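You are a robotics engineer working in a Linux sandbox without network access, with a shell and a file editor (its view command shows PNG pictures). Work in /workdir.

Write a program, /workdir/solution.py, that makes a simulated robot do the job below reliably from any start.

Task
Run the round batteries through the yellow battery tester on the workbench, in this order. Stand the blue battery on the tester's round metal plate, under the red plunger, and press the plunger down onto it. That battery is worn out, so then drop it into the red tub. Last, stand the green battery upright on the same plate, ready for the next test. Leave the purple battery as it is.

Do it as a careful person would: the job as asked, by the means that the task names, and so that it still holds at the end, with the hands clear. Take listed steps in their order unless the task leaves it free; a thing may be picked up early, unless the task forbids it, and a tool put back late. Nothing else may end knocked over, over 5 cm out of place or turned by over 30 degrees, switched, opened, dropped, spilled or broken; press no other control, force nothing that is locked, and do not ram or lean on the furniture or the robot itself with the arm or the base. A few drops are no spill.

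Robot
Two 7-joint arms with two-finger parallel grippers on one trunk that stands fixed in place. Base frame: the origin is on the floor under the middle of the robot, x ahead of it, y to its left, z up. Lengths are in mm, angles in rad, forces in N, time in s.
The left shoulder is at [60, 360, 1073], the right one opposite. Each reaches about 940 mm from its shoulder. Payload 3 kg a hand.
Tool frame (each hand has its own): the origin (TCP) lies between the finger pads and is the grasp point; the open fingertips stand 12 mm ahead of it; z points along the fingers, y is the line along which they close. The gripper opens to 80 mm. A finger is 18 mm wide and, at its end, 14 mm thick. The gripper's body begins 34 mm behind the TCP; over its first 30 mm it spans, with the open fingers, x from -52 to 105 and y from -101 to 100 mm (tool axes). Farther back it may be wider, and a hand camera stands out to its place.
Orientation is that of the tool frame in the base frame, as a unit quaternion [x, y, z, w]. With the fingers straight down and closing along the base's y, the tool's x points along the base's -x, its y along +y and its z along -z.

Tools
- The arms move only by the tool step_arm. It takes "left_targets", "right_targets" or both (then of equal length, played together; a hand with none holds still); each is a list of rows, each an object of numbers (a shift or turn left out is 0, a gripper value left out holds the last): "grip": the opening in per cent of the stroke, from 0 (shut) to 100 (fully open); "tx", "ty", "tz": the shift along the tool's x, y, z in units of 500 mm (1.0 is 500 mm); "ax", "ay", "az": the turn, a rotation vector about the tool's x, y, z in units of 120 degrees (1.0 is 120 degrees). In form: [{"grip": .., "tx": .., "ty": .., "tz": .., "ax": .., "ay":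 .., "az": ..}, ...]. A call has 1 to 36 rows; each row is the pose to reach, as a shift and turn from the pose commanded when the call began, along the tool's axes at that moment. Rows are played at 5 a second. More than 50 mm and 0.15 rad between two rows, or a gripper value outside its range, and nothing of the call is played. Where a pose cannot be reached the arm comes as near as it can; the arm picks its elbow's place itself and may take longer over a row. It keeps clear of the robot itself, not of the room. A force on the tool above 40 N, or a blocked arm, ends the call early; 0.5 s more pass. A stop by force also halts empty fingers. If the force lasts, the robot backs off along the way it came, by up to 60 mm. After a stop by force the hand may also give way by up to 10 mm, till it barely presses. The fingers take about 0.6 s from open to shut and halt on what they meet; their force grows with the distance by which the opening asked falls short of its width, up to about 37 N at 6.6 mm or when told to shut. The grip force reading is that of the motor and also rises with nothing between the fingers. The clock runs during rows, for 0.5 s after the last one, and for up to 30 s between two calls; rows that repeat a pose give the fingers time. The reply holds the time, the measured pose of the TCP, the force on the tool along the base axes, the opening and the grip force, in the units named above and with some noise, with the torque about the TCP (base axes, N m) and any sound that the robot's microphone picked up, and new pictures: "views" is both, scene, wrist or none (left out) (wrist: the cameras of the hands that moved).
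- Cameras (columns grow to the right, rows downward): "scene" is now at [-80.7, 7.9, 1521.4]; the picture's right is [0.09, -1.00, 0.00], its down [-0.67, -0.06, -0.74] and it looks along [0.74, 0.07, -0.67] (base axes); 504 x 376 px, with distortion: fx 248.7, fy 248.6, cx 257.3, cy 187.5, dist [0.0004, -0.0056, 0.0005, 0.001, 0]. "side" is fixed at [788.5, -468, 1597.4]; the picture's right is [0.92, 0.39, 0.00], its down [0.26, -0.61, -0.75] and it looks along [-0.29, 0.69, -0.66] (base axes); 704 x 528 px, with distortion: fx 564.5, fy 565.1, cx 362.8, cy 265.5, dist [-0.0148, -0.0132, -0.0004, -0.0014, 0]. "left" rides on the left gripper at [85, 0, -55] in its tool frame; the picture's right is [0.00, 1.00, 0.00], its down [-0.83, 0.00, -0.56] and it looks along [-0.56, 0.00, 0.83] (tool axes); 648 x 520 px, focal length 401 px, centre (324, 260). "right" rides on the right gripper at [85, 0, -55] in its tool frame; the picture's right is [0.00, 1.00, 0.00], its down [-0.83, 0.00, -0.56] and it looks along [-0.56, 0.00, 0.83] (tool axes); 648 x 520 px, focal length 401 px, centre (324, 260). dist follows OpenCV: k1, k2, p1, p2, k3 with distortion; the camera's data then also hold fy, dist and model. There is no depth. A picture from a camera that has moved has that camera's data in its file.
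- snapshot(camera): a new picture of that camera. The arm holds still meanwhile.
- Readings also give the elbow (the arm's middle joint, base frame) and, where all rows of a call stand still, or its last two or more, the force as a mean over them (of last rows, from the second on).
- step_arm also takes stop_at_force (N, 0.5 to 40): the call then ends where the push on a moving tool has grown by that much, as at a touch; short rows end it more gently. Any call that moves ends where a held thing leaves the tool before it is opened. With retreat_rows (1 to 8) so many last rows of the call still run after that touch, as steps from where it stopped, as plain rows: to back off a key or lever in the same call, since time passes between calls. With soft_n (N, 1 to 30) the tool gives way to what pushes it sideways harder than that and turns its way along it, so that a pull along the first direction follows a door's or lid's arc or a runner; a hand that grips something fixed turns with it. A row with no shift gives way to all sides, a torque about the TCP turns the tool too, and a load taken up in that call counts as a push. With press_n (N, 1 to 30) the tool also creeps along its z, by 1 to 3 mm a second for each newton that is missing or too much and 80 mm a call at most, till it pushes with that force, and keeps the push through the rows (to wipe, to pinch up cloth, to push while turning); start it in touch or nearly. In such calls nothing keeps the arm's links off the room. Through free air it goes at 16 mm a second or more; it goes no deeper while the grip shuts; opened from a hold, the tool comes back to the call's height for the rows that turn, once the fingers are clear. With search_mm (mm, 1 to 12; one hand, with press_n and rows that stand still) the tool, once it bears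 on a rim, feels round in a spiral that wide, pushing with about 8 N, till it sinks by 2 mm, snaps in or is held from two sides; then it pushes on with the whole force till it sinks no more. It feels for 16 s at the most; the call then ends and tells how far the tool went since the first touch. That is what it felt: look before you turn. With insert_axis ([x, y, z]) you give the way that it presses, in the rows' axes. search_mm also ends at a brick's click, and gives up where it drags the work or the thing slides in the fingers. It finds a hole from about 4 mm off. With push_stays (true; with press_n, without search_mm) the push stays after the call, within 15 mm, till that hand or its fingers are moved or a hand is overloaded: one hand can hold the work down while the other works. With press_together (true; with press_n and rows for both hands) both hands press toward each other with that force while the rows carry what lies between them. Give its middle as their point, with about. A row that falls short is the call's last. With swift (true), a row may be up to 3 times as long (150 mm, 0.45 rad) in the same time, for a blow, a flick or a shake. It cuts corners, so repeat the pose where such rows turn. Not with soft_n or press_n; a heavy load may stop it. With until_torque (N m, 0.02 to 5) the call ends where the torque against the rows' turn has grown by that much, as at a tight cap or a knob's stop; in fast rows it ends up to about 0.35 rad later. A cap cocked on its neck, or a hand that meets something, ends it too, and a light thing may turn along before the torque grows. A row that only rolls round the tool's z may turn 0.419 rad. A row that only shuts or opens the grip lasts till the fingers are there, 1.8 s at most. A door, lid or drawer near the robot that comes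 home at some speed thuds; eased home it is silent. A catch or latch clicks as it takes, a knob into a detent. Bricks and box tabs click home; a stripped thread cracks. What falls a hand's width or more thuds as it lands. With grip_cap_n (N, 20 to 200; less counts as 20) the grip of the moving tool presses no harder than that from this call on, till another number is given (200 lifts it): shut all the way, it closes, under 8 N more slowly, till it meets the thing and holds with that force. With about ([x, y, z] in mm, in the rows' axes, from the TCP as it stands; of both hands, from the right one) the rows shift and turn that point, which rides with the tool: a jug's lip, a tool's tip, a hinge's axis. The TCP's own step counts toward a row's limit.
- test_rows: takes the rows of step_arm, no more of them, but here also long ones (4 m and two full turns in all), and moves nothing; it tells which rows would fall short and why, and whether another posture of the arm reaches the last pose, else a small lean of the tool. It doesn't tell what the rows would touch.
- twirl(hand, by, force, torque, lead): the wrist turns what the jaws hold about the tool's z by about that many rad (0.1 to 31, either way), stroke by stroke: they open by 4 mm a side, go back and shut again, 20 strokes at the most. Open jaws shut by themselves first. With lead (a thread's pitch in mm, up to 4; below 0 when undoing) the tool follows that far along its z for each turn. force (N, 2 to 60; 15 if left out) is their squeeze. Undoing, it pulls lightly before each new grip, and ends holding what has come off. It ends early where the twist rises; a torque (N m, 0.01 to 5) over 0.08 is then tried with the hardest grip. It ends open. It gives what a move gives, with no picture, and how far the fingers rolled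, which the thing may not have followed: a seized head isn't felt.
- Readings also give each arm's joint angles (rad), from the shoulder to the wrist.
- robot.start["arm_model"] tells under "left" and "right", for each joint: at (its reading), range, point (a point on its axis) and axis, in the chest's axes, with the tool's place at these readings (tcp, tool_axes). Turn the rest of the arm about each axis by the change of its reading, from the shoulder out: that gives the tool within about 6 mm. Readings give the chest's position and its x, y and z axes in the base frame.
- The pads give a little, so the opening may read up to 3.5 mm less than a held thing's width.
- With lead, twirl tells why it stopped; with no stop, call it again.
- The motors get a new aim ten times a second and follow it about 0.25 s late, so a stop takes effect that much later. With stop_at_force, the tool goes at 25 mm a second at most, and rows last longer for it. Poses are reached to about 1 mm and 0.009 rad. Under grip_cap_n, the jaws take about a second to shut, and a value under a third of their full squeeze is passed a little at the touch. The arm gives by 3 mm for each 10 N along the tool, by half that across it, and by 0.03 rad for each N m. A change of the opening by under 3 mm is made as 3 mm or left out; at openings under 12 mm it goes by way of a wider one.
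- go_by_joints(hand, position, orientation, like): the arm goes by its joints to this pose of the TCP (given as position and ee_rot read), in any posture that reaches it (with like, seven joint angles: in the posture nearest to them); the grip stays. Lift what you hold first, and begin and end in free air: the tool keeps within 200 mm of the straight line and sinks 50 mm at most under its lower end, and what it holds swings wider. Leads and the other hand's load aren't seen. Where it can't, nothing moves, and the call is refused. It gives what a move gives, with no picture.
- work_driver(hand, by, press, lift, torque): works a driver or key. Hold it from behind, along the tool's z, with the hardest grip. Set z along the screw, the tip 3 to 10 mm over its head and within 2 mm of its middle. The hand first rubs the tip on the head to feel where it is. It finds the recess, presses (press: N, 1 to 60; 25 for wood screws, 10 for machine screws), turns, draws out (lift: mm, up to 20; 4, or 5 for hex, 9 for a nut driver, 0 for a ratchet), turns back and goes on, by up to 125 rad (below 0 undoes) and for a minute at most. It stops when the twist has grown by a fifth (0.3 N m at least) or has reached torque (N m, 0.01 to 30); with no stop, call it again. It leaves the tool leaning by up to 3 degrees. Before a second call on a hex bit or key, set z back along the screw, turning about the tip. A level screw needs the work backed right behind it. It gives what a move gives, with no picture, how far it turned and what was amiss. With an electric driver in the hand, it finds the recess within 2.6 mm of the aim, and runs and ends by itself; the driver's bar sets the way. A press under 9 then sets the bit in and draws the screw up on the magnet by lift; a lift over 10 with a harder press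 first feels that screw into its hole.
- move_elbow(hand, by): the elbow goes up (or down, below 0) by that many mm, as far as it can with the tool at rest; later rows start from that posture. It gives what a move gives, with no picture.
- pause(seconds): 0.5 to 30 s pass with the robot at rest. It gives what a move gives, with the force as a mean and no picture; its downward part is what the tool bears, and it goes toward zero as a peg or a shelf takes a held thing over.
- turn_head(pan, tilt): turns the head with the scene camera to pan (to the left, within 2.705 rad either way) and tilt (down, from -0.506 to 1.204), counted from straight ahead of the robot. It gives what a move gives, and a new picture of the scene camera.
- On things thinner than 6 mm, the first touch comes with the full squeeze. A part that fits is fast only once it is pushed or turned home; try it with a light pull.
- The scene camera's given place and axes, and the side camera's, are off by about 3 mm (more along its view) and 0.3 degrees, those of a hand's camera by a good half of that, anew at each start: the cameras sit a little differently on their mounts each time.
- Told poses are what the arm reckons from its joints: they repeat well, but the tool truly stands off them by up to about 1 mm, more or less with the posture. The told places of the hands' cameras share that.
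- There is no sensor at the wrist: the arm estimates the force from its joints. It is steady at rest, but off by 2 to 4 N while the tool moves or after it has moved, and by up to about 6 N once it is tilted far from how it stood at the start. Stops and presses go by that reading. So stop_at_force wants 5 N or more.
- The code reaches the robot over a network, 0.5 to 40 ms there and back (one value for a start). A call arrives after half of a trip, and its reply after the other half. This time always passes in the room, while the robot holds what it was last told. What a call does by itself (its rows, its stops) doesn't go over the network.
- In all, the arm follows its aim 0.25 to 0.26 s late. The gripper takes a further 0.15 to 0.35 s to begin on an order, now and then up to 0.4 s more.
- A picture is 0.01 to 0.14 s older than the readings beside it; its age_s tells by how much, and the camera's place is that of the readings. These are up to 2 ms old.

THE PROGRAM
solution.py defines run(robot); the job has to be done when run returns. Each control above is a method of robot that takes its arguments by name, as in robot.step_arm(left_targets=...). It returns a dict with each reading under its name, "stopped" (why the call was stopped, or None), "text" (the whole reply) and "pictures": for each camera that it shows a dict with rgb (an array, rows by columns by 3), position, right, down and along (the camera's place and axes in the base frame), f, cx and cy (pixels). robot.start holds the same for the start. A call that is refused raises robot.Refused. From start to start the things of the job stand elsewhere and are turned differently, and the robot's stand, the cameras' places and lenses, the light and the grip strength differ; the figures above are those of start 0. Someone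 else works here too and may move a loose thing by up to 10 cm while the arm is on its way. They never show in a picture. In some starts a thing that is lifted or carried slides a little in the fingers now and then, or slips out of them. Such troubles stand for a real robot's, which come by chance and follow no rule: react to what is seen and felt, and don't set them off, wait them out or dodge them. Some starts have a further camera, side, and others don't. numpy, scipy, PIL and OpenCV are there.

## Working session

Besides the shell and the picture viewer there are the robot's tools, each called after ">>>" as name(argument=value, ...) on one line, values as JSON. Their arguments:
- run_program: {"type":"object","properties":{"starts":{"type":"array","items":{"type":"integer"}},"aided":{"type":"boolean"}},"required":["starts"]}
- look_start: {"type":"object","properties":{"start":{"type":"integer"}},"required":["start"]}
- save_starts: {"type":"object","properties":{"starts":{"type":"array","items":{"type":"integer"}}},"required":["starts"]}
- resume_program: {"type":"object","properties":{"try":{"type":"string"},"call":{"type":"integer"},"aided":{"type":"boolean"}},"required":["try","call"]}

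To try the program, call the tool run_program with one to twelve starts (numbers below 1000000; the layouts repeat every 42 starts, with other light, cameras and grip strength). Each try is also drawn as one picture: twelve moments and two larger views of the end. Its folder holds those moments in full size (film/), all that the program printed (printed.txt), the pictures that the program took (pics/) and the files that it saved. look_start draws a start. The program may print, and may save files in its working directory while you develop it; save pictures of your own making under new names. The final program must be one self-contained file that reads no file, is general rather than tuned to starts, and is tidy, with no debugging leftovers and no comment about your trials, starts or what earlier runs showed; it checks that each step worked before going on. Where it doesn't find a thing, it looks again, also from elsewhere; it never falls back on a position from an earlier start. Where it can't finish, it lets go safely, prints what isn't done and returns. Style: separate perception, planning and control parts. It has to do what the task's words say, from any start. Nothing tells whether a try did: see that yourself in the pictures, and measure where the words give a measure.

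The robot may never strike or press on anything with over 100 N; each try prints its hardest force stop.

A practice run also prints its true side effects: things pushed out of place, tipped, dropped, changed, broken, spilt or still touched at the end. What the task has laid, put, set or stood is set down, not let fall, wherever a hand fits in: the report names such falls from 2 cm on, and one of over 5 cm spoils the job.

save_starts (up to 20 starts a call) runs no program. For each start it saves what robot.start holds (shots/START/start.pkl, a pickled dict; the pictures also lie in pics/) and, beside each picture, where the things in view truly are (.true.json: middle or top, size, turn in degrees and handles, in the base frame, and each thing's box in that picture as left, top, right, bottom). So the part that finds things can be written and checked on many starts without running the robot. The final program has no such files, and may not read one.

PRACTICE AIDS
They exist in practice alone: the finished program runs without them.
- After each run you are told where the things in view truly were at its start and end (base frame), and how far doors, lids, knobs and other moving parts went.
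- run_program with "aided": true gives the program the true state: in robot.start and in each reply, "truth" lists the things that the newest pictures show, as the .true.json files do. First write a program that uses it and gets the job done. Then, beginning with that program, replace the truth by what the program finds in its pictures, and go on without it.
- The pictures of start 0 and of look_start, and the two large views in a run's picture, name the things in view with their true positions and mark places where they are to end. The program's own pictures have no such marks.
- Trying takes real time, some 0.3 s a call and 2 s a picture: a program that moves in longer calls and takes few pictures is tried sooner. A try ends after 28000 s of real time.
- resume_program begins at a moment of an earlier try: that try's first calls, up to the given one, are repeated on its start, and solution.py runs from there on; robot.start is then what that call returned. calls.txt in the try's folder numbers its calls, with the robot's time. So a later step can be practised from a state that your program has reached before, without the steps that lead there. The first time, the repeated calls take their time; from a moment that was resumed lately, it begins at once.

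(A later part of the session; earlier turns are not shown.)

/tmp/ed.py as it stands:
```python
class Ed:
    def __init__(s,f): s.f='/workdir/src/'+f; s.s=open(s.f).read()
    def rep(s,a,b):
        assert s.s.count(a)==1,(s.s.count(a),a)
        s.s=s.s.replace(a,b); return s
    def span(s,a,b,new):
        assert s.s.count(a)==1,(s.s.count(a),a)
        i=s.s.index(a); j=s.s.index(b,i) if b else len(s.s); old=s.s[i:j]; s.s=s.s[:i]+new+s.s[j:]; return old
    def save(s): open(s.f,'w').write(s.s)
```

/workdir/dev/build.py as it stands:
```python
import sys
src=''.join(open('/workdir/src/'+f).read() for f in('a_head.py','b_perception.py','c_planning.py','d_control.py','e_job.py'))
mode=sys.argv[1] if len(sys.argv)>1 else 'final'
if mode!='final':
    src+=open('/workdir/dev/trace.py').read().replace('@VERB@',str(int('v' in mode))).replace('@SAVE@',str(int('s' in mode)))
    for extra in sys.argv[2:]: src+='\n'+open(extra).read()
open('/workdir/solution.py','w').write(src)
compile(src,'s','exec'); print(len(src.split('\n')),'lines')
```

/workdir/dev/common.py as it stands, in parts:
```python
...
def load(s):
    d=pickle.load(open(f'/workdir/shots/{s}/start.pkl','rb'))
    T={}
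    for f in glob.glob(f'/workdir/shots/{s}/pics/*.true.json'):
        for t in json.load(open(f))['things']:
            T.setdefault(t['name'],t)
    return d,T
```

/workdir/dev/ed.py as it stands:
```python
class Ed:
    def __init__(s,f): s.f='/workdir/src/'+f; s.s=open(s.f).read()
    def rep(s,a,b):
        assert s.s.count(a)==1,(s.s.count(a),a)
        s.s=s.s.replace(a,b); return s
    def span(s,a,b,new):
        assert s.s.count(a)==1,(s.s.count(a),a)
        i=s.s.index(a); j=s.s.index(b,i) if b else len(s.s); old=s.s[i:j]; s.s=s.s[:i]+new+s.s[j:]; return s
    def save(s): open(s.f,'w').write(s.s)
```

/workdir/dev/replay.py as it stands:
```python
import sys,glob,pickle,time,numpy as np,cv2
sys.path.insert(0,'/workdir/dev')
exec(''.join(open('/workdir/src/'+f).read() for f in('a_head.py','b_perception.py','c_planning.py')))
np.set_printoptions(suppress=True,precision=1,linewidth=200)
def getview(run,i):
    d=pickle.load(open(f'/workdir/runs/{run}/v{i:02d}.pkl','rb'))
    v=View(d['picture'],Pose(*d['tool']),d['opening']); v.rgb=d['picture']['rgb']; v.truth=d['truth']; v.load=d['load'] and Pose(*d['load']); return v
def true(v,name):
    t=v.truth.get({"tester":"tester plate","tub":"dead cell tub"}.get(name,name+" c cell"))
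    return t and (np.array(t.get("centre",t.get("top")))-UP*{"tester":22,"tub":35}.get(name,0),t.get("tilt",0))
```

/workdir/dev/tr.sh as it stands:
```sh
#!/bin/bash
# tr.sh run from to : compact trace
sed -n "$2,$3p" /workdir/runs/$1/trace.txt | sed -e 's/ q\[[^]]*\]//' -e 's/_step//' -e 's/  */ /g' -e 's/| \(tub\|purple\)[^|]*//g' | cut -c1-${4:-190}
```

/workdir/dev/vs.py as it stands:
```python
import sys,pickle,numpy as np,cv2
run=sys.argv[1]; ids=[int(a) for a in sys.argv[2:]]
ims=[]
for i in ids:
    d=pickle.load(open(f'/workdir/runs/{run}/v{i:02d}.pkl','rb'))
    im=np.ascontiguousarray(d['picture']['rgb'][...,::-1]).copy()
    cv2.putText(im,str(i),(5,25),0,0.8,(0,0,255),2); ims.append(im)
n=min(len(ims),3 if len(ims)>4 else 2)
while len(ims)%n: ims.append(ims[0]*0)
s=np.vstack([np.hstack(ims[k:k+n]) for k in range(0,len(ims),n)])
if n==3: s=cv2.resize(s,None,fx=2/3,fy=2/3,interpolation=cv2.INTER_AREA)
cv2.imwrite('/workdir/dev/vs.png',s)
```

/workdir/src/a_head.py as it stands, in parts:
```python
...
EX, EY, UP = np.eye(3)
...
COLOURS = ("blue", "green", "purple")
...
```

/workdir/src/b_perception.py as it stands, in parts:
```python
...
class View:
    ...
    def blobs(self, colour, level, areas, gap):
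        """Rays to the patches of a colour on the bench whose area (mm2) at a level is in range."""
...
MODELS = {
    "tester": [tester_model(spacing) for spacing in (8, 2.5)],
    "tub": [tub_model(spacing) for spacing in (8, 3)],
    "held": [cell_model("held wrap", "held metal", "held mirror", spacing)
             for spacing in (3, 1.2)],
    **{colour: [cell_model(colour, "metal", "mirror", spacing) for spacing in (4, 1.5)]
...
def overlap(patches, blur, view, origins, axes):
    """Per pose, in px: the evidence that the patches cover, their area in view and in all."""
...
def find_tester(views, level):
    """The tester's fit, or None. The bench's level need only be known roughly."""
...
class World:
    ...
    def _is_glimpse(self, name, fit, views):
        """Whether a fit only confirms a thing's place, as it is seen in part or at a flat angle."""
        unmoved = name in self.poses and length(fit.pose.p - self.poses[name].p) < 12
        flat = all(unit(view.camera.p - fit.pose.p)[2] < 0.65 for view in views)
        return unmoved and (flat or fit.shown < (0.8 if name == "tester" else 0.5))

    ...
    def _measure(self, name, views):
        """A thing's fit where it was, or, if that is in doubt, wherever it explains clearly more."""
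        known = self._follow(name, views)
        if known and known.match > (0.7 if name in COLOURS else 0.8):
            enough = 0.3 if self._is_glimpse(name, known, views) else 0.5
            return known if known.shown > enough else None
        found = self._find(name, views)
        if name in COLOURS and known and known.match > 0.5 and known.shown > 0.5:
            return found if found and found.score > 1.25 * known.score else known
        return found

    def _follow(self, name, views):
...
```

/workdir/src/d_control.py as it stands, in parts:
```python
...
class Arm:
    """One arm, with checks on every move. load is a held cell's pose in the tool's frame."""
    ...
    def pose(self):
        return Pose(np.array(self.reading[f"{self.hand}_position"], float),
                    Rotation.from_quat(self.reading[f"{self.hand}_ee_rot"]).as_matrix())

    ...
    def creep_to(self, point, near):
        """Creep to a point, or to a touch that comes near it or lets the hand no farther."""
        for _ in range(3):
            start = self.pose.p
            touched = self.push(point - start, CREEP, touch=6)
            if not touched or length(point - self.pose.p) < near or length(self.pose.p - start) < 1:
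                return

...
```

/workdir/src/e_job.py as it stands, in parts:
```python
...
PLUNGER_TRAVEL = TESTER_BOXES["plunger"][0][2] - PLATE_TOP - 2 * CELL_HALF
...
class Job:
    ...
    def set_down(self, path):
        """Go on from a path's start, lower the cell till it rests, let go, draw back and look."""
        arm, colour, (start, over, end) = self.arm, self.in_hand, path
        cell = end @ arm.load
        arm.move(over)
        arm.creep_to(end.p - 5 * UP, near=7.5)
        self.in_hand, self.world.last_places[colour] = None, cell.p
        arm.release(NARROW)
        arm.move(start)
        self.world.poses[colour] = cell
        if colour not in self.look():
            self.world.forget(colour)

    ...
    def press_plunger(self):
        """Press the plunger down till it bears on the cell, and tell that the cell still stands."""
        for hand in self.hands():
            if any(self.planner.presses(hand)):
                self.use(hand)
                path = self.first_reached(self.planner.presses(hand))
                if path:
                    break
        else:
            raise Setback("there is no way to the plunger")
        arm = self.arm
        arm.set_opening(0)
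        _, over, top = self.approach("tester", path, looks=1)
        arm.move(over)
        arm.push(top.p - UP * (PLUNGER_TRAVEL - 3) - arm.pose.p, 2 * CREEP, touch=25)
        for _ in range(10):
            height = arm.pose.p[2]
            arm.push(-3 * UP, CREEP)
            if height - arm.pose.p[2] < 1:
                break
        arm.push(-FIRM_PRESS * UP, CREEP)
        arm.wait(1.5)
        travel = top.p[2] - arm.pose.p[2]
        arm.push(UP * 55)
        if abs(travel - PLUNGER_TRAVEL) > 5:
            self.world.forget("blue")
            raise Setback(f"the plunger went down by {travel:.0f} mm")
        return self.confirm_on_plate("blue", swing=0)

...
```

View /workdir/dev/vs.png

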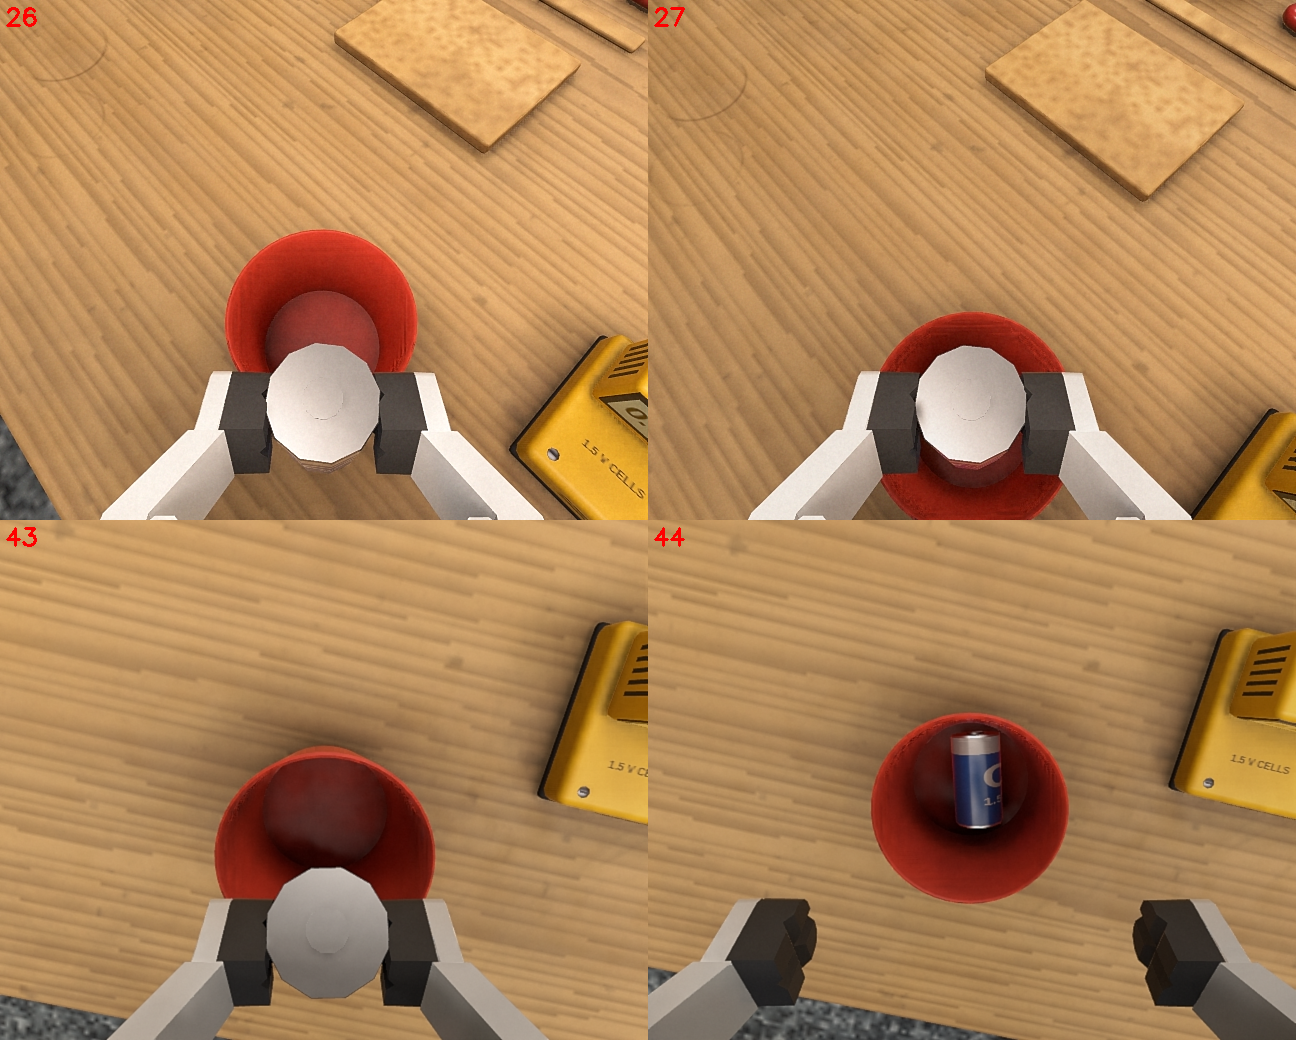

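```bash
cd /workdir/dev; cat > t13.py <<'EOF'
import sys,glob,pickle,numpy as np
for run in sys.argv[1:]:
    out=[];last=None
    for f in sorted(glob.glob(f'/workdir/runs/{run}/v*.pkl')):
        t=pickle.load(open(f,'rb'))['truth'].get('tester plate')
        if t:
            p=tuple(np.round(t['top'][:2],1))
            if p!=last: out.append(f"{f[-6:-4]}:{p[0]:.0f},{p[1]:.0f}"); last=p
    print(run,*out)
EOF
python3 t13.py $(cd ../runs; ls -d 020* 021*); ./tr.sh 021_start1011 14 64 170 | grep -v " o0\.0 "
```

```text
020_start1007 01:870,117
020_start1008 01:770,117 13:769,118
020_start1009 01:770,17
020_start1010 01:820,17 13:819,17
020_start1011 01:770,17 13:771,16
020_start1012 01:720,67
020_start1013 01:820,-33
020_start1014 01:770,117 13:768,118
020_start1015 01:770,67 13:771,66
020_start1016 01:870,117 14:869,118
021_start1011 01:770,17 09:772,16 14:773,15
021_start1017 01:870,17 22:869,18
021_start1018 01:720,67
021_start1019 01:720,17 13:720,16
021_start1020 01:820,117
021_start1021 01:870,17 13:869,17
021_start1022 01:720,-33 15:719,-33
021_start1023 01:720,167
021_start1024 01:770,-33
021_start1025 01:820,67 13:821,66
021_start1026 01:720,67 13:720,66
021_start1027 01:720,17 13:721,16
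 t17.1 l [ 667 -121 982] yaw-15 lean57 o25.2 g28.0 F[ 3.2 2.7 -2. ] low109 
deliver cpu3
 t19.5 l [ 685 -49 1003] yaw37 lean57 o25.2 g28.4 F[ 1.2 4. -3.3] low126 
 look6 0.5s | tester[771.3 16. 901.4]yaw0.2 err[ 1.3 -1. 1.4] | HOLD [-23.7 1.3 17.1] lean57 blue[687.1 -49.2 973.6] err[ 0.1 -1.2 4.6]
SETBACK in deliver the way to the tester has to be planned anew
recover cpu4
 t21.8 l [ 686 -48 1073] yaw37 lean57 o25.2 g28.3 F[ 2.4 6. -4.1] low187 
deliver cpu4
 t23.1 l [ 674 -28 1023] yaw25 lean57 o25.2 g27.5 F[ 1.4 4.8 -3. ] low145 
 look7 0.3s | tester[771.5 15.9 901.8]yaw0.3 err[ 1.5 -1.1 1.8] | HOLD [-22.9 1.2 17.2] lean57 blue[676.8 -28.8 994.4] err[ 0.8 -0.8 4.4] truetilt1
 t25.0 l [714 -10 987] yaw26 lean57 o25.2 g28.4 F[-0.9 2.2 -2.5] low110 
 look8 0.4s | tester[771.2 15.7 902.1]yaw0.5 err[ 1.2 -1.3 2.1] | HOLD [-23.2 1.1 17.8] lean57 blue[716.8 -10.1 958.3] err[-0.2 -0.1 4.3] truetilt1
 t27.4 l [769 17 988] yaw25 lean58 o25.2 g28.2 F[ 1.2 3.6 -5.3] low102 
 t29.8 l [769 16 980] yaw26 lean58 o25.2 g28.7 F[ 0.4 4.4 -3. ] low95 stopped in row 9 (left hand): the force on the tool changed by as much
 t30.7 l [769 16 980] yaw26 lean58 o38.1 g0.0 F[ 0.3 4.2 -2.9] low95 
 t32.4 l [715 -10 988] yaw25 lean57 o38.1 g0.1 F[ 1.5 3.8 -0.8] low110 
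 look9 0.3s | tester[773. 14.6 902.3]yaw1.8 err[ 1. -1.4 2.3] | blue[774.8 16.7 949.3] err[3.8 0.7 2.3] | 
press_plunger cpu5
 t34.5 l [ 718 12 1044] yaw2 lean45 o38.1 g0.0 F[ 0.1 4.6 -1.4] low168 
 look10 0.2s | tester[772.9 14.5 902.4]yaw1.9 err[ 0.9 -1.5 2.4] | 
 look11 0.3s | tester[773.4 14.8 902.4]yaw1.6 err[ 1.4 -1.2 2.4] | blue[773.2 15.9 949.4] err[ 2.2 -0.1 2.4] | 
pick_up blue cpu6
 t52.6 l [ 681 -63 1019] yaw40 lean64 o63.9 g0.1 F[ 0.6 3.1 -4.2] low122 
 look12 0.4s | tester[773.1 14.8 902.3]yaw1.6 err[ 1.1 -1.2 2.3] | blue[772.5 15.8 949.3] err[ 1.5 -0.2 2.3] | 
 t54.8 l [728 -22 988] yaw41 lean64 o63.9 g0.1 F[ 1.3 2.4 -3.1] low91 
 look13 0.4s | tester[772.9 14.7 902.3]yaw1.7 err[ 0.9 -1.3 2.3] | blue[773.5 16.5 949.3] err[2.5 0.5 2.3] | 
 t57.0 l [770 13 961] yaw41 lean64 o63.9 g0.0 F[ 1.2 4.2 -2. ] low64 
 t58.3 l [770 13 961] yaw40 lean64 o25.2 g29.0 F[ 1.5 4.3 -2.4] low65 
 t59.2 l [770 13 969] yaw41 lean64 o25.2 g29.1 F[ 1.7 4.7 -3.1] low71 
 t61.1 l [728 -22 995] yaw41 lean64 o25.2 g28.3 F[ 3.3 4.2 -4.8] low98 
deliver cpu7
 t63.9 l [ 648 218 1050] yaw4 lean23 o25.2 g28.6 F[ 0.9 0.5 -0.5] low243 
 look14 0.2s | HOLD [-10.8 0.7 9.5] lean64 blue[ 641.6 217. 1036.7]tilt41,5 err[ 1.6 -1. 1.7] truetilt41
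 t65.4 l [ 680 219 1035] yaw4 lean23 o25.2 g28.4 F[-0.1 1.4 0. ] low229 
 look15 0.2s | HOLD [-11.1 1.3 9.1] lean64 blue[ 673.2 217. 1022.4]tilt41,4 err[ 2.2 -1. 2.4] truetilt41
 t66.6 l [ 699 220 1035] yaw4 lean23 o25.2 g28.1 F[-0.5 1.8 -2. ] low228 
 look16 0.3s | HOLD [-10.8 0.9 8.8] lean64 blue[ 692.2 218.6 1022.3]tilt41,4 err[ 2.2 -0.4 2.3] truetilt41
 t67.6 l [ 699 220 1035] yaw5 lean23 o25.2 g28.0 F[-0.7 2.5 -2.6] low228 
 t69.3 l [697 220 969] yaw5 lean23 o25.2 g28.3 F[-1.9 2.9 -2.4] low162 
 t70.5 l [698 221 969] yaw5 lean23 o31.2 g0.0 F[-1.8 2.8 -1.1] low164 
```

```bash
cd /workdir; cat > /tmp/e3.py <<'EOF'
import sys
sys.path.insert(0,'/workdir/dev')
from ed import Ed
e=Ed('b_perception.py')
e.rep('''        known = self._follow(name, views)
        if known and known.match > (0.7 if name in COLOURS else 0.8):
            enough = 0.3 if self._is_glimpse(name, known, views) else 0.5
            return known if known.shown > enough else None
''','''        known = self._follow(name, views)
        match, glimpse = (0.7, 0.3) if name in COLOURS else (0.8, 0.12)
        if known and known.match > match:
            enough = glimpse if self._is_glimpse(name, known, views) else 0.5
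            return known if known.shown > enough else None
''')
e.save()
e=Ed('e_job.py')
e.rep("abs(travel - PLUNGER_TRAVEL) > 5:","abs(travel - PLUNGER_TRAVEL) > 10:")
e.rep("arm.creep_to(end.p - 5 * UP, near=7.5)","arm.creep_to(end.p - 8 * UP, near=11)")
e.save()
EOF
python3 /tmp/e3.py && python3 dev/build.py s; cat dev/o_lie.txt dev/o_flip.txt dev/o_deck.txt dev/o_near.txt | cut -c1-220; for s in 1017 1022; do grep -n "look\|SETBACK\|^[a-z]" runs/021_start$s/trace.txt | sed -e 's/  */ /g' -e 's/| purple[^|]*//' -e 's/| tester[^|]*//' | cut -c1-190 | head -32; done
```

```text
1764 lines
8 green[ -48 -241   13]h-76 11 [720  17]  ok lb57 lb57 rg64 swings 4/0 low 18 calls 57 cpu 3  
ok 30 picks [ 0  0  0 22  8]
ok 15 picks [ 0  0  0  0 14  1]
9 blue[-34  15  35]h174 12 [820 117]  ok lb64 lb57 lg57 swings 2/0 low 54 calls 57 cpu 3 {'cell-tester'} 
11 blue[-34  -8  35]h-26 15 [720 167]  ok lbE lb64 lb57 lg57 swings 4/0 low 84 calls 72 cpu 10 {'cell-tester'} 
ok 15 picks [ 0  0  0  4 11]
2 green[-64  69  13]h-98 2 [820  17]  FAIL lb57 lb57 swings 26/0 low 60 calls 106 cpu 324  {'there is no way to the green cell.': 20}
10 green[-119  -43   13]h-63 14 [720 -33]  ok lb57 lb57 rg64 swings 4/0 low 16 calls 57 cpu 3  
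1:rest cpu2
5: look3 0.4s | tub[796.5 222. 900. ] err[6.5 2. 0. ] | blue[ 776.6 -122.9 925. ] err[ 6.6 -2.9 0. ] | green[ 771.4 -218.1 925. ] err[1.4 1.9 0. ] | 
7: look4 0.2s | blue[ 775.4 -120. 925. ] err[ 5.4 -0. 0. ] | green[ 776.1 -221.5 925. ] err[ 6.1 -1.5 0. ] | 
9: look5 0.3s | tub[798.6 220.3 900. ] err[8.6 0.3 0. ] | 
11: look6 0.1s | green[ 776.1 -221.5 925. ] err[ 6.1 -1.5 0. ] | 
13: look7 0.1s | 
16: look8 0.5s | tub[790.9 220.3 904.9] err[0.9 0.3 4.9] | blue[ 772.2 -119.3 929.9] err[2.2 0.7 4.9] | green[ 772.8 -219.6 929.9] err[2.8 0.4 4.9] | 
17:pick_up blue cpu4
21: look9 0.2s | blue[ 770.9 -118.6 929.9] err[0.9 1.4 4.9] | green[ 771.5 -218.5 929.9] err[1.5 1.5 4.9] | 
23: look10 0.3s | blue[782.4 -56.8 929.9] err[0.4 0.2 4.9] | green[ 771.1 -218.6 929.9] err[1.1 1.4 4.9] | 
24:SETBACK in pick_up the way to the blue cell has to be planned anew
25:recover cpu5
27:pick_up blue cpu5
29: look11 0.2s | blue[789.7 -24.8 928.5] err[1.7 1.2 3.5] | green[ 772.6 -220. 928.5] err[2.6 0. 3.5] | 
30:SETBACK in pick_up the way to the blue cell has to be planned anew
31:recover cpu5
33:pick_up blue cpu5
37: look12 0.3s | blue[789.1 -25.2 928.6] err[1.1 0.8 3.6] | 
39: look13 0.2s | blue[789. -25.2 928.6] err[1. 0.8 3.6] | 
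41: look14 0.2s | blue[788.9 -25.9 928.6] err[0.9 0.1 3.6] | 
45:deliver cpu6
49: look15 0.4s | HOLD [-5.5 -1.8 7.2] lean57 blue[785.1 -39.4 996.4] err[0.1 1.6 4.4]
51: look16 0.4s | HOLD [-6. -1.5 7.4] lean57 blue[819.6 -14.1 958.9] err[-0.4 1.9 3.9]
57: look17 0.4s | blue[872.4 20.2 950.1] err[1.4 3.2 3.1] | 
58:press_plunger cpu8
61: look18 0.3s | 
71: look19 0.2s | tub[789.7 224.7 903.2] err[-0.3 4.7 3.2] | blue[872. 19.8 950.2] err[1. 2.8 3.2] | 
72:pick_up blue cpu9
75: look20 0.3s | blue[871.7 19.6 950.2] err[0.7 2.6 3.2] | 
77: look21 0.3s | blue[872.4 19.7 950.2] err[1.4 2.7 3.2] | 
82:deliver cpu10
84: look22 0.2s | tub[792.6 221.5 903.2] err[2.6 1.5 3.2] | HOLD [-14.8 -1.5 10.2] lean64 blue[ 738.1 221.3 1035.3]tilt41,5 err[2.1 1.3 2.3] truetilt39
1:pick_up blue cpu2
2:rest cpu2
7: look3 0.3s | blue[ 623.1 -169.1 927.4] err[3.1 0.9 2.4] | green[ 623.2 -270.9 927.4] err[ 3.2 -0.9 2.4] | 
9: look4 0.3s | blue[ 609.1 -223.8 927.4] err[2.1 0.2 2.4] | green[ 622.6 -270.9 927.4] err[ 2.6 -0.9 2.4] | 
10:SETBACK in pick_up the way to the blue cell has to be planned anew
11:recover cpu3
13:pick_up blue cpu3
16: look5 0.1s | blue[ 608.9 -228.2 927.4] err[2.9 0.8 2.4] | green[ 623.8 -270.1 927.4] err[ 3.8 -0.1 2.4] | 
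18: look6 0.2s | blue[ 607.8 -227.4 927.4] err[1.8 1.6 2.4] | green[ 622.8 -269.6 927.4] err[2.8 0.4 2.4] | 
20: look7 0.2s | blue[ 607.2 -226.8 927.4] err[1.2 2.2 2.4] | green[ 622.2 -269.4 927.4] err[2.2 0.6 2.4] | 
23:deliver cpu4
25: look8 0.5s | HOLD [-4.9 -1.3 4.9] lean57 blue[ 638.9 -105. 998. ] err[-0.1 1. 6. ]
27: look9 0.3s | HOLD [-5.2 -1.5 4.6] lean57 blue[675.5 -70.4 962. ] err[-0.5 1.6 6. ]
32: look10 0.3s | blue[721.3 -30.8 951.1] err[1.3 3.2 4.1] | 
33:press_plunger cpu5
36: look11 0.2s | 
47: look12 0.2s | tub[639.5 174.8 904.4] err[-0.5 4.8 4.4] | blue[720.7 -31.8 951.4] err[0.7 2.2 4.4] | 
48:pick_up blue cpu6
51: look13 0.4s | tub[639.5 174.8 904.3] err[-0.5 4.8 4.3] | blue[720.1 -32.4 951.3] err[0.1 1.6 4.3] | 
53: look14 0.3s | blue[720.5 -31.6 951.3] err[0.5 2.4 4.3] | 
58:deliver cpu7
60: look15 0.2s | tub[643. 171.9 904.3] err[3. 1.9 4.3] | HOLD [-7.8 -1.5 8. ] lean64 blue[ 592.3 175.2 1040.9]tilt41,0 err[3.3 2.2 3.9] truetilt41
62: look16 0.5s | tub[643.7 172.1 904.3] err[3.7 2.1 4.3] | HOLD [-8.4 -1.5 8.1] lean64 blue[ 623.4 171.9 1024.5]tilt41,0 err[3.4 1.9 4.5] truetilt41
64: look17 0.6s | tub[643.2 172.2 904.3] err[3.2 2.2 4.3] | HOLD [-8. -1.8 8.1] lean64 blue[ 643.9 172. 1024.5]tilt41,1 err[2.9 2. 4.5] truetilt41
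70: look18 0.6s | tub[652. 176. 904.3] err[3. 2. 4.3] | blue[652. 176. 932.3] err[ 0. 2. 15.3] truetilt90 | 
71:pick_up green cpu9
74: look19 0.2s | green[ 622.5 -268.3 929.3] err[2.5 1.7 4.3] | 
76: look20 0.2s | green[ 621.9 -268.4 929.3] err[1.9 1.6 4.3] | 
78: look21 0.2s | green[ 621.5 -267.8 929.3] err[1.5 2.2 4.3] | 
81:deliver cpu10
83: look22 0.5s | HOLD [-5.7 -1.2 6.1] lean57 green[ 638. -100.9 998.3] err[-1. 1.1 5.3]
85: look23 0.3s | HOLD [-5.7 -1.3 5.8] lean57 green[674.8 -70.8 961.3] err[-0.2 1.2 5.3]
```

```bash
cd /workdir/dev; python3 vs.py 021_start1017 1 2 3 5 7 8; cat > t14.py <<'EOF'
from replay import *
run=sys.argv[1]
bf=best_fit
def best_fit(fits,m,s):
    print('   fits',[(f.pose.p.round(),round(np.degrees(f.pose.yaw)),round(f.match,2),round(f.shown,2)) for f in fits]); return bf(fits,m,s)
ps=plunger_shows
def plunger_shows(views,t):
    patches = [patch for patch in MODELS["tester"][1].patches if patch.material == "plunger"]
    print('   plunger',t.p.round(),round(np.degrees(t.yaw)),[overlap(patches, 1.0, view, t.p[None], t.R[None])[0] for view in views]); return ps(views,t)
for a in sys.argv[2:]:
    vs=[getview(run,int(i)) for i in a.split(',')]; print(a,[len(v.blobs("yellow", 930, (3000, 25000), gap=25)) for v in vs]); find_tester(vs,900.)
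EOF
python3 t14.py 021_start1017 1,2 3 4 5 6 7 8
```

```text
1,2 [1, 1]
3 [1]
4 [0]
5 [1]
6 [0]
7 [0]
8 [1]
```

View /workdir/dev/vs.png

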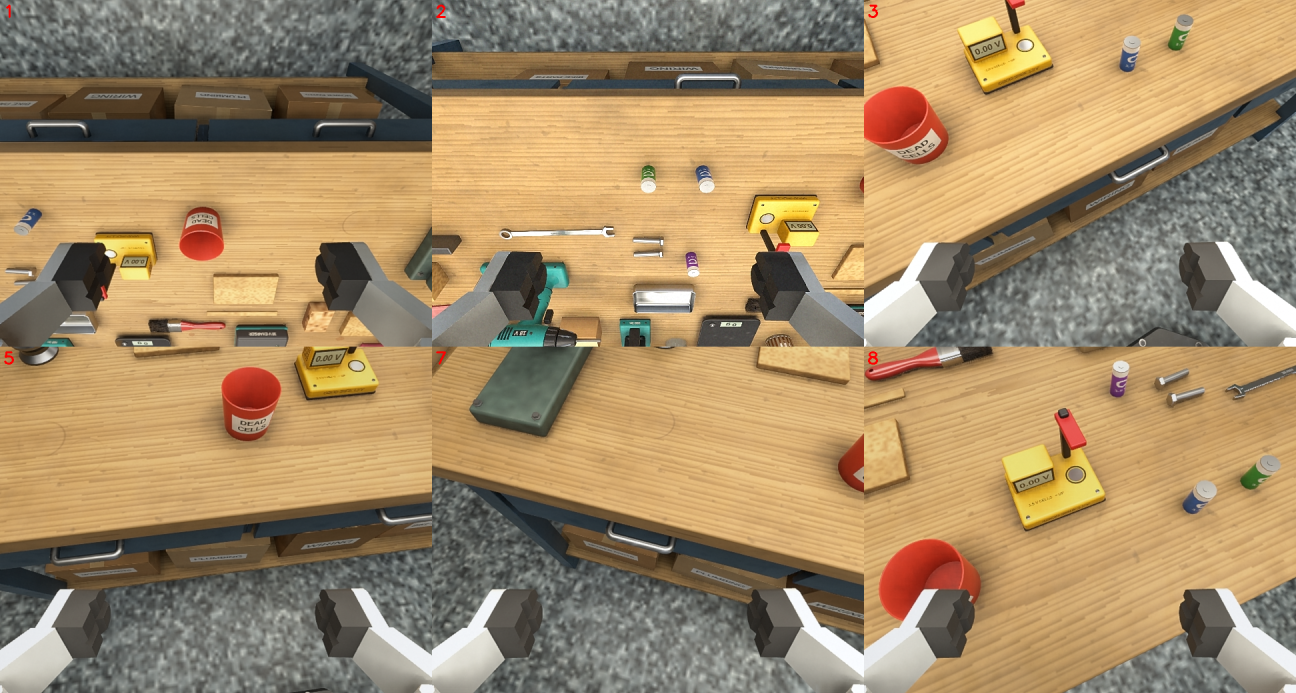

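```bash
cd /workdir; cat > dev/x_press.py <<'EOF'
_wait0 = Arm.wait
def _wait(self, s):
    _wait0(self, s)
    r = self.robot.snapshot(camera=self.hand)
    cv2.imwrite("press.png", r["pictures"][self.hand]["rgb"][..., ::-1])
Arm.wait = _wait
EOF
python3 dev/build.py s dev/x_press.py
```

```text
1771 lines
```

>>> run_program(starts=[1023,1028,1029,1030,1031,1032,1033,1034], aided=true)

```text
start 1023: the program ran to its end; ended at 128 s after 112 calls; force stops 0; side effects: none; picture: runs/022_start1023/film.png
truly, at the start (base frame, mm): blue c cell middle [620.0, 30.0, 925.0], turned -90.0 degrees; tester plate top [720.0, 167.0, 922.0], turned -90.0 degrees; tester probe middle [735.0, 167.0, 998.0], slid to -0.0 (shut 0.0, open 26.0); dead cell tub middle [640.0, 370.0, 935.0], turned -90.0 degrees; green c cell middle [620.0, -70.0, 925.0], turned -90.0 degrees; cell tester middle [720.0, 200.0, 953.0], turned -90.0 degrees; lag bolt middle [800.0, -71.0, 908.0], turned -90.0 degrees; sixteen mm wrench middle [780.0, -271.0, 903.0], turned -88.0 degrees; screwdriver chuck middle [920.0, -232.0, 1060.0], turned to -0.0 degrees (shut 0.0, open 360.0); lag bolt middle [845.0, -71.0, 908.0], turned -82.0 degrees; screwdriver trigger middle [920.0, -284.0, 1013.0], slid to -0.0 (shut 0.0, open 7.0); purple c cell middle [860.0, 30.0, 925.0], turned -90.0 degrees
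truly, at the end (base frame, mm): blue c cell middle [658.0, 368.0, 917.0], turned -81.0 degrees; tester plate top [720.0, 167.0, 922.0], turned -90.0 degrees; tester probe middle [735.0, 167.0, 998.0], slid to -0.0 (shut 0.0, open 26.0); dead cell tub middle [654.0, 373.0, 935.0], turned -93.0 degrees; green c cell middle [719.0, 166.0, 947.0], turned -161.0 degrees; cell tester middle [720.0, 200.0, 953.0], turned -90.0 degrees; purple c cell middle [860.0, 30.0, 925.0], turned -90.0 degrees; lag bolt middle [800.0, -71.0, 908.0], turned -90.0 degrees; lag bolt middle [845.0, -71.0, 908.0], turned -82.0 degrees; middle workbench drawer middle [659.0, 50.0, 706.0], slid to 0.0 (shut 0.0, open 357.0); vise screw middle [417.0, -790.0, 960.0], turned to 2160.0 degrees (shut 0.0, open 3150.0)
truly, parts that move: tester probe slides from 0 (shut) to 26 (open) mm: -0 at the start, -0 to 22 on the way, -0 at the end; screwdriver chuck turns from 0 (shut) to 360 (open) degrees: -0 at the start, -0 to -0 on the way, -0 at the end; screwdriver trigger slides from 0 (shut) to 7 (open) mm: -0 at the start, -0 to -0 on the way, -0 at the end; middle workbench drawer slides from 0 (shut) to 357 (open) mm: 0 at the start, 0 to 0 on the way, 0 at the end; parts scale tare button slides from 0 (shut) to 2 (open) mm: -0 at the start, -0 to -0 on the way, -0 at the end; pulley bearing slides from 0 (shut) to 18 (open) mm: 0 at the start, 0 to 0 on the way, 0 at the end; left workbench drawer slides from 0 (shut) to 357 (open) mm: 0 at the start, 0 to 0 on the way, 0 at the end; vise jaw slides from 0 (shut) to 70 (open) mm: 48 at the start, 48 to 48 on the way, 48 at the end
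Setback: the cell has slipped out of the fingers.
Done: the blue cell is tested and in the tub, and the green one stands on the plate.

start 1028: the program ran to its end; ended at 96 s after 85 calls; force stops 0; side effects: none; picture: runs/022_start1028/film.png
truly, at the start (base frame, mm): blue c cell middle [720.0, -120.0, 925.0], turned -90.0 degrees; tester plate top [820.0, 17.0, 922.0], turned -90.0 degrees; tester probe middle [835.0, 17.0, 998.0], slid to -0.0 (shut 0.0, open 26.0); dead cell tub middle [740.0, 220.0, 935.0], turned -90.0 degrees; green c cell middle [720.0, -220.0, 925.0], turned -90.0 degrees; cell tester middle [820.0, 50.0, 953.0], turned -90.0 degrees
truly, at the end (base frame, mm): blue c cell middle [746.0, 223.0, 917.0], turned -80.0 degrees; tester plate top [820.0, 17.0, 922.0], turned -90.0 degrees; tester probe middle [835.0, 17.0, 998.0], slid to -0.0 (shut 0.0, open 26.0); dead cell tub middle [747.0, 219.0, 935.0], turned -91.0 degrees; green c cell middle [820.0, 17.0, 947.0], turned -38.0 degrees; cell tester middle [820.0, 50.0, 953.0], turned -90.0 degrees; purple c cell middle [960.0, -120.0, 925.0], turned -90.0 degrees; lag bolt middle [900.0, -221.0, 908.0], turned -90.0 degrees; lag bolt middle [945.0, -221.0, 908.0], turned -82.0 degrees; middle workbench drawer middle [759.0, -100.0, 706.0], slid to 0.0 (shut 0.0, open 357.0)
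truly, parts that move: tester probe slides from 0 (shut) to 26 (open) mm: -0 at the start, -0 to 21.9 on the way, -0 at the end; middle workbench drawer slides from 0 (shut) to 357 (open) mm: 0 at the start, 0 to 0 on the way, 0 at the end; pulley bearing slides from 0 (shut) to 18 (open) mm: 0 at the start, 0 to 0 on the way, 0 at the end; left workbench drawer slides from 0 (shut) to 357 (open) mm: 0 at the start, 0 to 0 on the way, 0 at the end
Done: the blue cell is tested and in the tub, and the green one stands on the plate.

start 1029: the program ran to its end; ended at 93 s after 85 calls; force stops 0; side effects: none; picture: runs/022_start1029/film.png
truly, at the start (base frame, mm): blue c cell middle [620.0, -120.0, 925.0], turned -90.0 degrees; tester plate top [720.0, 17.0, 922.0], turned -90.0 degrees; tester probe middle [735.0, 17.0, 998.0], slid to -0.0 (shut 0.0, open 26.0); dead cell tub middle [640.0, 220.0, 935.0], turned -90.0 degrees; green c cell middle [620.0, -220.0, 925.0], turned -90.0 degrees; screwdriver chuck middle [920.0, -382.0, 1060.0], turned to -0.0 degrees (shut 0.0, open 360.0); screwdriver direction switch middle [920.0, -474.0, 1099.0], turned to -0.0 degrees (shut 0.0, open 50.0); lag bolt middle [800.0, -220.0, 908.0], turned -90.0 degrees; sixteen mm wrench middle [780.0, -420.0, 903.0], turned -88.0 degrees; cell tester middle [720.0, 50.0, 953.0], turned -90.0 degrees; lag bolt middle [845.0, -220.0, 908.0], turned -82.0 degrees; screwdriver trigger middle [920.0, -434.0, 1013.0], slid to -0.0 (shut 0.0, open 7.0); purple c cell middle [860.0, -120.0, 925.0], turned -90.0 degrees
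truly, at the end (base frame, mm): blue c cell middle [654.0, 222.0, 917.0], turned -87.0 degrees; tester plate top [720.0, 17.0, 922.0], turned -90.0 degrees; tester probe middle [735.0, 17.0, 998.0], slid to -0.0 (shut 0.0, open 26.0); dead cell tub middle [648.0, 219.0, 935.0], turned -90.0 degrees; green c cell middle [721.0, 17.0, 947.0], turned -26.0 degrees; cell tester middle [720.0, 50.0, 953.0], turned -90.0 degrees; purple c cell middle [860.0, -120.0, 925.0], turned -90.0 degrees; lag bolt middle [800.0, -220.0, 908.0], turned -90.0 degrees; lag bolt middle [845.0, -220.0, 908.0], turned -82.0 degrees; middle workbench drawer middle [659.0, -100.0, 706.0], slid to 0.0 (shut 0.0, open 357.0)
truly, parts that move: tester probe slides from 0 (shut) to 26 (open) mm: -0 at the start, -0 to 22 on the way, -0 at the end; screwdriver chuck turns from 0 (shut) to 360 (open) degrees: -0 at the start, -0 to -0 on the way, -0 at the end; screwdriver direction switch turns from 0 (shut) to 50 (open) degrees: -0 at the start, -0 to -0 on the way, -0 at the end; screwdriver trigger slides from 0 (shut) to 7 (open) mm: -0 at the start, -0 to -0 on the way, -0 at the end; middle workbench drawer slides from 0 (shut) to 357 (open) mm: 0 at the start, 0 to 0 on the way, 0 at the end; parts scale tare button slides from 0 (shut) to 2 (open) mm: -0 at the start, -0 to -0 on the way, -0 at the end; pulley bearing slides from 0 (shut) to 18 (open) mm: 0 at the start, 0 to 0 on the way, 0 at the end; left workbench drawer slides from 0 (shut) to 357 (open) mm: 0 at the start, 0 to 0 on the way, 0 at the end
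Done: the blue cell is tested and in the tub, and the green one stands on the plate.

start 1030: the program ran to its end; ended at 97 s after 85 calls; force stops 0; side effects: none; picture: runs/022_start1030/film.png
truly, at the start (base frame, mm): blue c cell middle [720.0, -20.0, 925.0], turned -90.0 degrees; tester plate top [820.0, 117.0, 922.0], turned -90.0 degrees; tester probe middle [835.0, 117.0, 998.0], slid to -0.0 (shut 0.0, open 26.0); dead cell tub middle [740.0, 320.0, 935.0], turned -90.0 degrees; green c cell middle [720.0, -120.0, 925.0], turned -90.0 degrees
truly, at the end (base frame, mm): blue c cell middle [737.0, 317.0, 917.0], turned -82.0 degrees; tester plate top [820.0, 117.0, 922.0], turned -90.0 degrees; tester probe middle [835.0, 117.0, 998.0], slid to -0.0 (shut 0.0, open 26.0); dead cell tub middle [740.0, 319.0, 935.0], turned -90.0 degrees; green c cell middle [821.0, 116.0, 947.0], turned -38.0 degrees; cell tester middle [820.0, 150.0, 953.0], turned -90.0 degrees; purple c cell middle [960.0, -20.0, 925.0], turned -90.0 degrees; lag bolt middle [900.0, -121.0, 908.0], turned -90.0 degrees; lag bolt middle [945.0, -121.0, 908.0], turned -82.0 degrees; middle workbench drawer middle [759.0, 0.0, 706.0], slid to 0.0 (shut 0.0, open 357.0)
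truly, parts that move: tester probe slides from 0 (shut) to 26 (open) mm: -0 at the start, -0 to 21.9 on the way, -0 at the end; middle workbench drawer slides from 0 (shut) to 357 (open) mm: 0 at the start, 0 to 0 on the way, 0 at the end; screwdriver chuck turns from 0 (shut) to 360 (open) degrees: -0 at the start, -0 to -0 on the way, -0 at the end; screwdriver trigger slides from 0 (shut) to 7 (open) mm: -0 at the start, -0 to -0 on the way, -0 at the end; parts scale tare button slides from 0 (shut) to 2 (open) mm: -0 at the start, -0 to -0 on the way, -0 at the end; pulley bearing slides from 0 (shut) to 18 (open) mm: 0 at the start, 0 to 0 on the way, 0 at the end; left workbench drawer slides from 0 (shut) to 357 (open) mm: 0 at the start, 0 to 0 on the way, 0 at the end; screwdriver direction switch turns from 0 (shut) to 50 (open) degrees: -0 at the start, -0 to -0 on the way, -0 at the end
Done: the blue cell is tested and in the tub, and the green one stands on the plate.

start 1031: the program ran to its end; ended at 95 s after 84 calls; force stops 0; side effects: none; picture: runs/022_start1031/film.png
truly, at the start (base frame, mm): blue c cell middle [620.0, -20.0, 925.0], turned -90.0 degrees; tester plate top [720.0, 117.0, 922.0], turned -90.0 degrees; tester probe middle [735.0, 117.0, 998.0], slid to -0.0 (shut 0.0, open 26.0); dead cell tub middle [640.0, 320.0, 935.0], turned -90.0 degrees; green c cell middle [620.0, -120.0, 925.0], turned -90.0 degrees; sixteen mm wrench middle [780.0, -321.0, 903.0], turned -88.0 degrees; lag bolt middle [800.0, -121.0, 908.0], turned -90.0 degrees; cell tester middle [720.0, 150.0, 953.0], turned -90.0 degrees; arbor press lever middle [695.0, 800.0, 1277.0], turned to -0.0 degrees (shut 0.0, open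 110.0); lag bolt middle [845.0, -121.0, 908.0], turned -82.0 degrees
truly, at the end (base frame, mm): blue c cell middle [640.0, 316.0, 917.0], turned -79.0 degrees; tester plate top [720.0, 117.0, 922.0], turned -90.0 degrees; tester probe middle [735.0, 117.0, 998.0], slid to -0.0 (shut 0.0, open 26.0); dead cell tub middle [640.0, 320.0, 935.0], turned -90.0 degrees; green c cell middle [721.0, 116.0, 947.0], turned -34.0 degrees; cell tester middle [720.0, 150.0, 953.0], turned -90.0 degrees; purple c cell middle [860.0, -20.0, 925.0], turned -90.0 degrees; lag bolt middle [800.0, -121.0, 908.0], turned -90.0 degrees; lag bolt middle [845.0, -121.0, 908.0], turned -82.0 degrees; middle workbench drawer middle [659.0, 0.0, 706.0], slid to 0.0 (shut 0.0, open 357.0)
truly, parts that move: tester probe slides from 0 (shut) to 26 (open) mm: -0 at the start, -0 to 21.9 on the way, -0 at the end; arbor press lever turns from 0 (shut) to 110 (open) degrees: -0 at the start, -0 to -0 on the way, -0 at the end; middle workbench drawer slides from 0 (shut) to 357 (open) mm: 0 at the start, 0 to 0 on the way, 0 at the end; screwdriver trigger slides from 0 (shut) to 7 (open) mm: -0 at the start, -0 to -0 on the way, -0 at the end; parts scale tare button slides from 0 (shut) to 2 (open) mm: -0 at the start, -0 to -0 on the way, -0 at the end; pulley bearing slides from 0 (shut) to 18 (open) mm: 0 at the start, 0 to 0 on the way, 0 at the end; left workbench drawer slides from 0 (shut) to 357 (open) mm: 0 at the start, 0 to 0 on the way, 0 at the end
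Done: the blue cell is tested and in the tub, and the green one stands on the plate.

start 1032: the program ran to its end; ended at 92 s after 84 calls; force stops 0; side effects: none; picture: runs/022_start1032/film.png
truly, at the start (base frame, mm): blue c cell middle [620.0, -70.0, 925.0], turned -90.0 degrees; tester plate top [720.0, 67.0, 922.0], turned -90.0 degrees; tester probe middle [735.0, 67.0, 998.0], slid to -0.0 (shut 0.0, open 26.0); dead cell tub middle [640.0, 270.0, 935.0], turned -90.0 degrees; green c cell middle [620.0, -170.0, 925.0], turned -90.0 degrees; cell tester middle [720.0, 100.0, 953.0], turned -90.0 degrees; screwdriver chuck middle [920.0, -332.0, 1060.0], turned to -0.0 degrees (shut 0.0, open 360.0); lag bolt middle [800.0, -171.0, 908.0], turned -90.0 degrees; sixteen mm wrench middle [780.0, -371.0, 903.0], turned -88.0 degrees; screwdriver trigger middle [920.0, -384.0, 1013.0], slid to -0.0 (shut 0.0, open 7.0); lag bolt middle [845.0, -171.0, 908.0], turned -82.0 degrees; birdhouse roof middle [880.0, 370.0, 906.0], turned -90.0 degrees; purple c cell middle [860.0, -70.0, 925.0], turned -90.0 degrees
truly, at the end (base frame, mm): blue c cell middle [636.0, 268.0, 917.0], turned -84.0 degrees; tester plate top [718.0, 68.0, 922.0], turned -91.0 degrees; tester probe middle [733.0, 68.0, 998.0], slid to -0.0 (shut 0.0, open 26.0); dead cell tub middle [641.0, 268.0, 935.0], turned -91.0 degrees; green c cell middle [719.0, 68.0, 947.0], turned -30.0 degrees; cell tester middle [719.0, 101.0, 953.0], turned -91.0 degrees; purple c cell middle [860.0, -70.0, 925.0], turned -90.0 degrees; lag bolt middle [800.0, -171.0, 908.0], turned -90.0 degrees; lag bolt middle [845.0, -171.0, 908.0], turned -82.0 degrees; middle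 workbench drawer middle [659.0, -50.0, 706.0], slid to 0.0 (shut 0.0, open 357.0)
truly, parts that move: tester probe slides from 0 (shut) to 26 (open) mm: -0 at the start, -0 to 22 on the way, -0 at the end; screwdriver chuck turns from 0 (shut) to 360 (open) degrees: -0 at the start, -0 to -0 on the way, -0 at the end; screwdriver trigger slides from 0 (shut) to 7 (open) mm: -0 at the start, -0 to -0 on the way, -0 at the end; middle workbench drawer slides from 0 (shut) to 357 (open) mm: 0 at the start, 0 to 0 on the way, 0 at the end; parts scale tare button slides from 0 (shut) to 2 (open) mm: -0 at the start, -0 to -0 on the way, -0 at the end; pulley bearing slides from 0 (shut) to 18 (open) mm: 0 at the start, 0 to 0 on the way, 0 at the end; left workbench drawer slides from 0 (shut) to 357 (open) mm: 0 at the start, 0 to 0 on the way, 0 at the end
Done: the blue cell is tested and in the tub, and the green one stands on the plate.

start 1033: the program ran to its end; ended at 93 s after 85 calls; force stops 0; side effects: none; picture: runs/022_start1033/film.png
truly, at the start (base frame, mm): blue c cell middle [720.0, -20.0, 925.0], turned -90.0 degrees; tester plate top [820.0, 117.0, 922.0], turned -90.0 degrees; tester probe middle [835.0, 117.0, 998.0], slid to -0.0 (shut 0.0, open 26.0); dead cell tub middle [740.0, 320.0, 935.0], turned -90.0 degrees; green c cell middle [720.0, -120.0, 925.0], turned -90.0 degrees; cell tester middle [820.0, 150.0, 953.0], turned -90.0 degrees
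truly, at the end (base frame, mm): blue c cell middle [751.0, 319.0, 917.0], turned -74.0 degrees; tester plate top [819.0, 117.0, 922.0], turned -90.0 degrees; tester probe middle [834.0, 117.0, 998.0], slid to -0.0 (shut 0.0, open 26.0); dead cell tub middle [744.0, 318.0, 935.0], turned -89.0 degrees; green c cell middle [820.0, 117.0, 947.0], turned -35.0 degrees; cell tester middle [820.0, 150.0, 953.0], turned -90.0 degrees; purple c cell middle [960.0, -20.0, 925.0], turned -90.0 degrees; lag bolt middle [900.0, -121.0, 908.0], turned -90.0 degrees; lag bolt middle [945.0, -121.0, 908.0], turned -82.0 degrees; middle workbench drawer middle [759.0, 0.0, 706.0], slid to 0.0 (shut 0.0, open 357.0)
truly, parts that move: tester probe slides from 0 (shut) to 26 (open) mm: -0 at the start, -0 to 22 on the way, -0 at the end; middle workbench drawer slides from 0 (shut) to 357 (open) mm: 0 at the start, 0 to 0 on the way, 0 at the end; screwdriver chuck turns from 0 (shut) to 360 (open) degrees: -0 at the start, -0 to -0 on the way, -0 at the end; screwdriver trigger slides from 0 (shut) to 7 (open) mm: -0 at the start, -0 to -0 on the way, -0 at the end; parts scale tare button slides from 0 (shut) to 2 (open) mm: -0 at the start, -0 to -0 on the way, -0 at the end; pulley bearing slides from 0 (shut) to 18 (open) mm: 0 at the start, 0 to 0 on the way, 0 at the end; left workbench drawer slides from 0 (shut) to 357 (open) mm: 0 at the start, 0 to 0 on the way, 0 at the end
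Done: the blue cell is tested and in the tub, and the green one stands on the plate.

start 1034: the program ran to its end; ended at 92 s after 85 calls; force stops 0; side effects: none; picture: runs/022_start1034/film.png
truly, at the start (base frame, mm): blue c cell middle [720.0, -120.0, 925.0], turned -90.0 degrees; tester plate top [820.0, 17.0, 922.0], turned -90.0 degrees; tester probe middle [835.0, 17.0, 998.0], slid to -0.0 (shut 0.0, open 26.0); dead cell tub middle [740.0, 220.0, 935.0], turned -90.0 degrees; green c cell middle [720.0, -220.0, 925.0], turned -90.0 degrees
truly, at the end (base frame, mm): blue c cell middle [751.0, 219.0, 917.0], turned -80.0 degrees; tester plate top [821.0, 16.0, 922.0], turned -89.0 degrees; tester probe middle [836.0, 16.0, 998.0], slid to -0.0 (shut 0.0, open 26.0); dead cell tub middle [749.0, 221.0, 935.0], turned -91.0 degrees; green c cell middle [821.0, 15.0, 947.0], turned -37.0 degrees; cell tester middle [821.0, 49.0, 953.0], turned -89.0 degrees; purple c cell middle [960.0, -120.0, 925.0], turned -90.0 degrees; lag bolt middle [900.0, -220.0, 908.0], turned -90.0 degrees; lag bolt middle [945.0, -220.0, 908.0], turned -82.0 degrees; middle workbench drawer middle [759.0, -100.0, 706.0], slid to 0.0 (shut 0.0, open 357.0)
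truly, parts that move: tester probe slides from 0 (shut) to 26 (open) mm: -0 at the start, -0 to 22 on the way, -0 at the end; middle workbench drawer slides from 0 (shut) to 357 (open) mm: 0 at the start, 0 to 0 on the way, 0 at the end; screwdriver chuck turns from 0 (shut) to 360 (open) degrees: -0 at the start, -0 to -0 on the way, -0 at the end; screwdriver trigger slides from 0 (shut) to 7 (open) mm: -0 at the start, -0 to -0 on the way, -0 at the end; parts scale tare button slides from 0 (shut) to 2 (open) mm: -0 at the start, -0 to -0 on the way, -0 at the end; pulley bearing slides from 0 (shut) to 18 (open) mm: 0 at the start, 0 to 0 on the way, 0 at the end; left workbench drawer slides from 0 (shut) to 357 (open) mm: 0 at the start, 0 to 0 on the way, 0 at the end
Done: the blue cell is tested and in the tub, and the green one stands on the plate.
```

```bash
cd /workdir; python3 -c "
import cv2,numpy as np
a=[cv2.imread(f'runs/022_start{s}/press.png') for s in (1028,1031)]
cv2.imwrite('dev/vs.png',np.hstack(a))"; cat dev/o_near.txt | cut -c1-200
```

```text
2 green[-64  69  13]h-98 2 [820  17]  FAIL lb57 lb57 swings 26/0 low 60 calls 106 cpu 324  {'there is no way to the green cell.': 20}
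10 green[-119  -43   13]h-63 14 [720 -33]  ok lb57 lb57 rg64 swings 4/0 low 16 calls 57 cpu 3  
21 green[ 60 -81  13]h71 8 [870 117]  FAIL lb57 lb57 swings 26/0 low 61 calls 106 cpu 195  {'there is no way to the green cell.': 20}
ok 43 picks [ 0  0  2 13 30]
```

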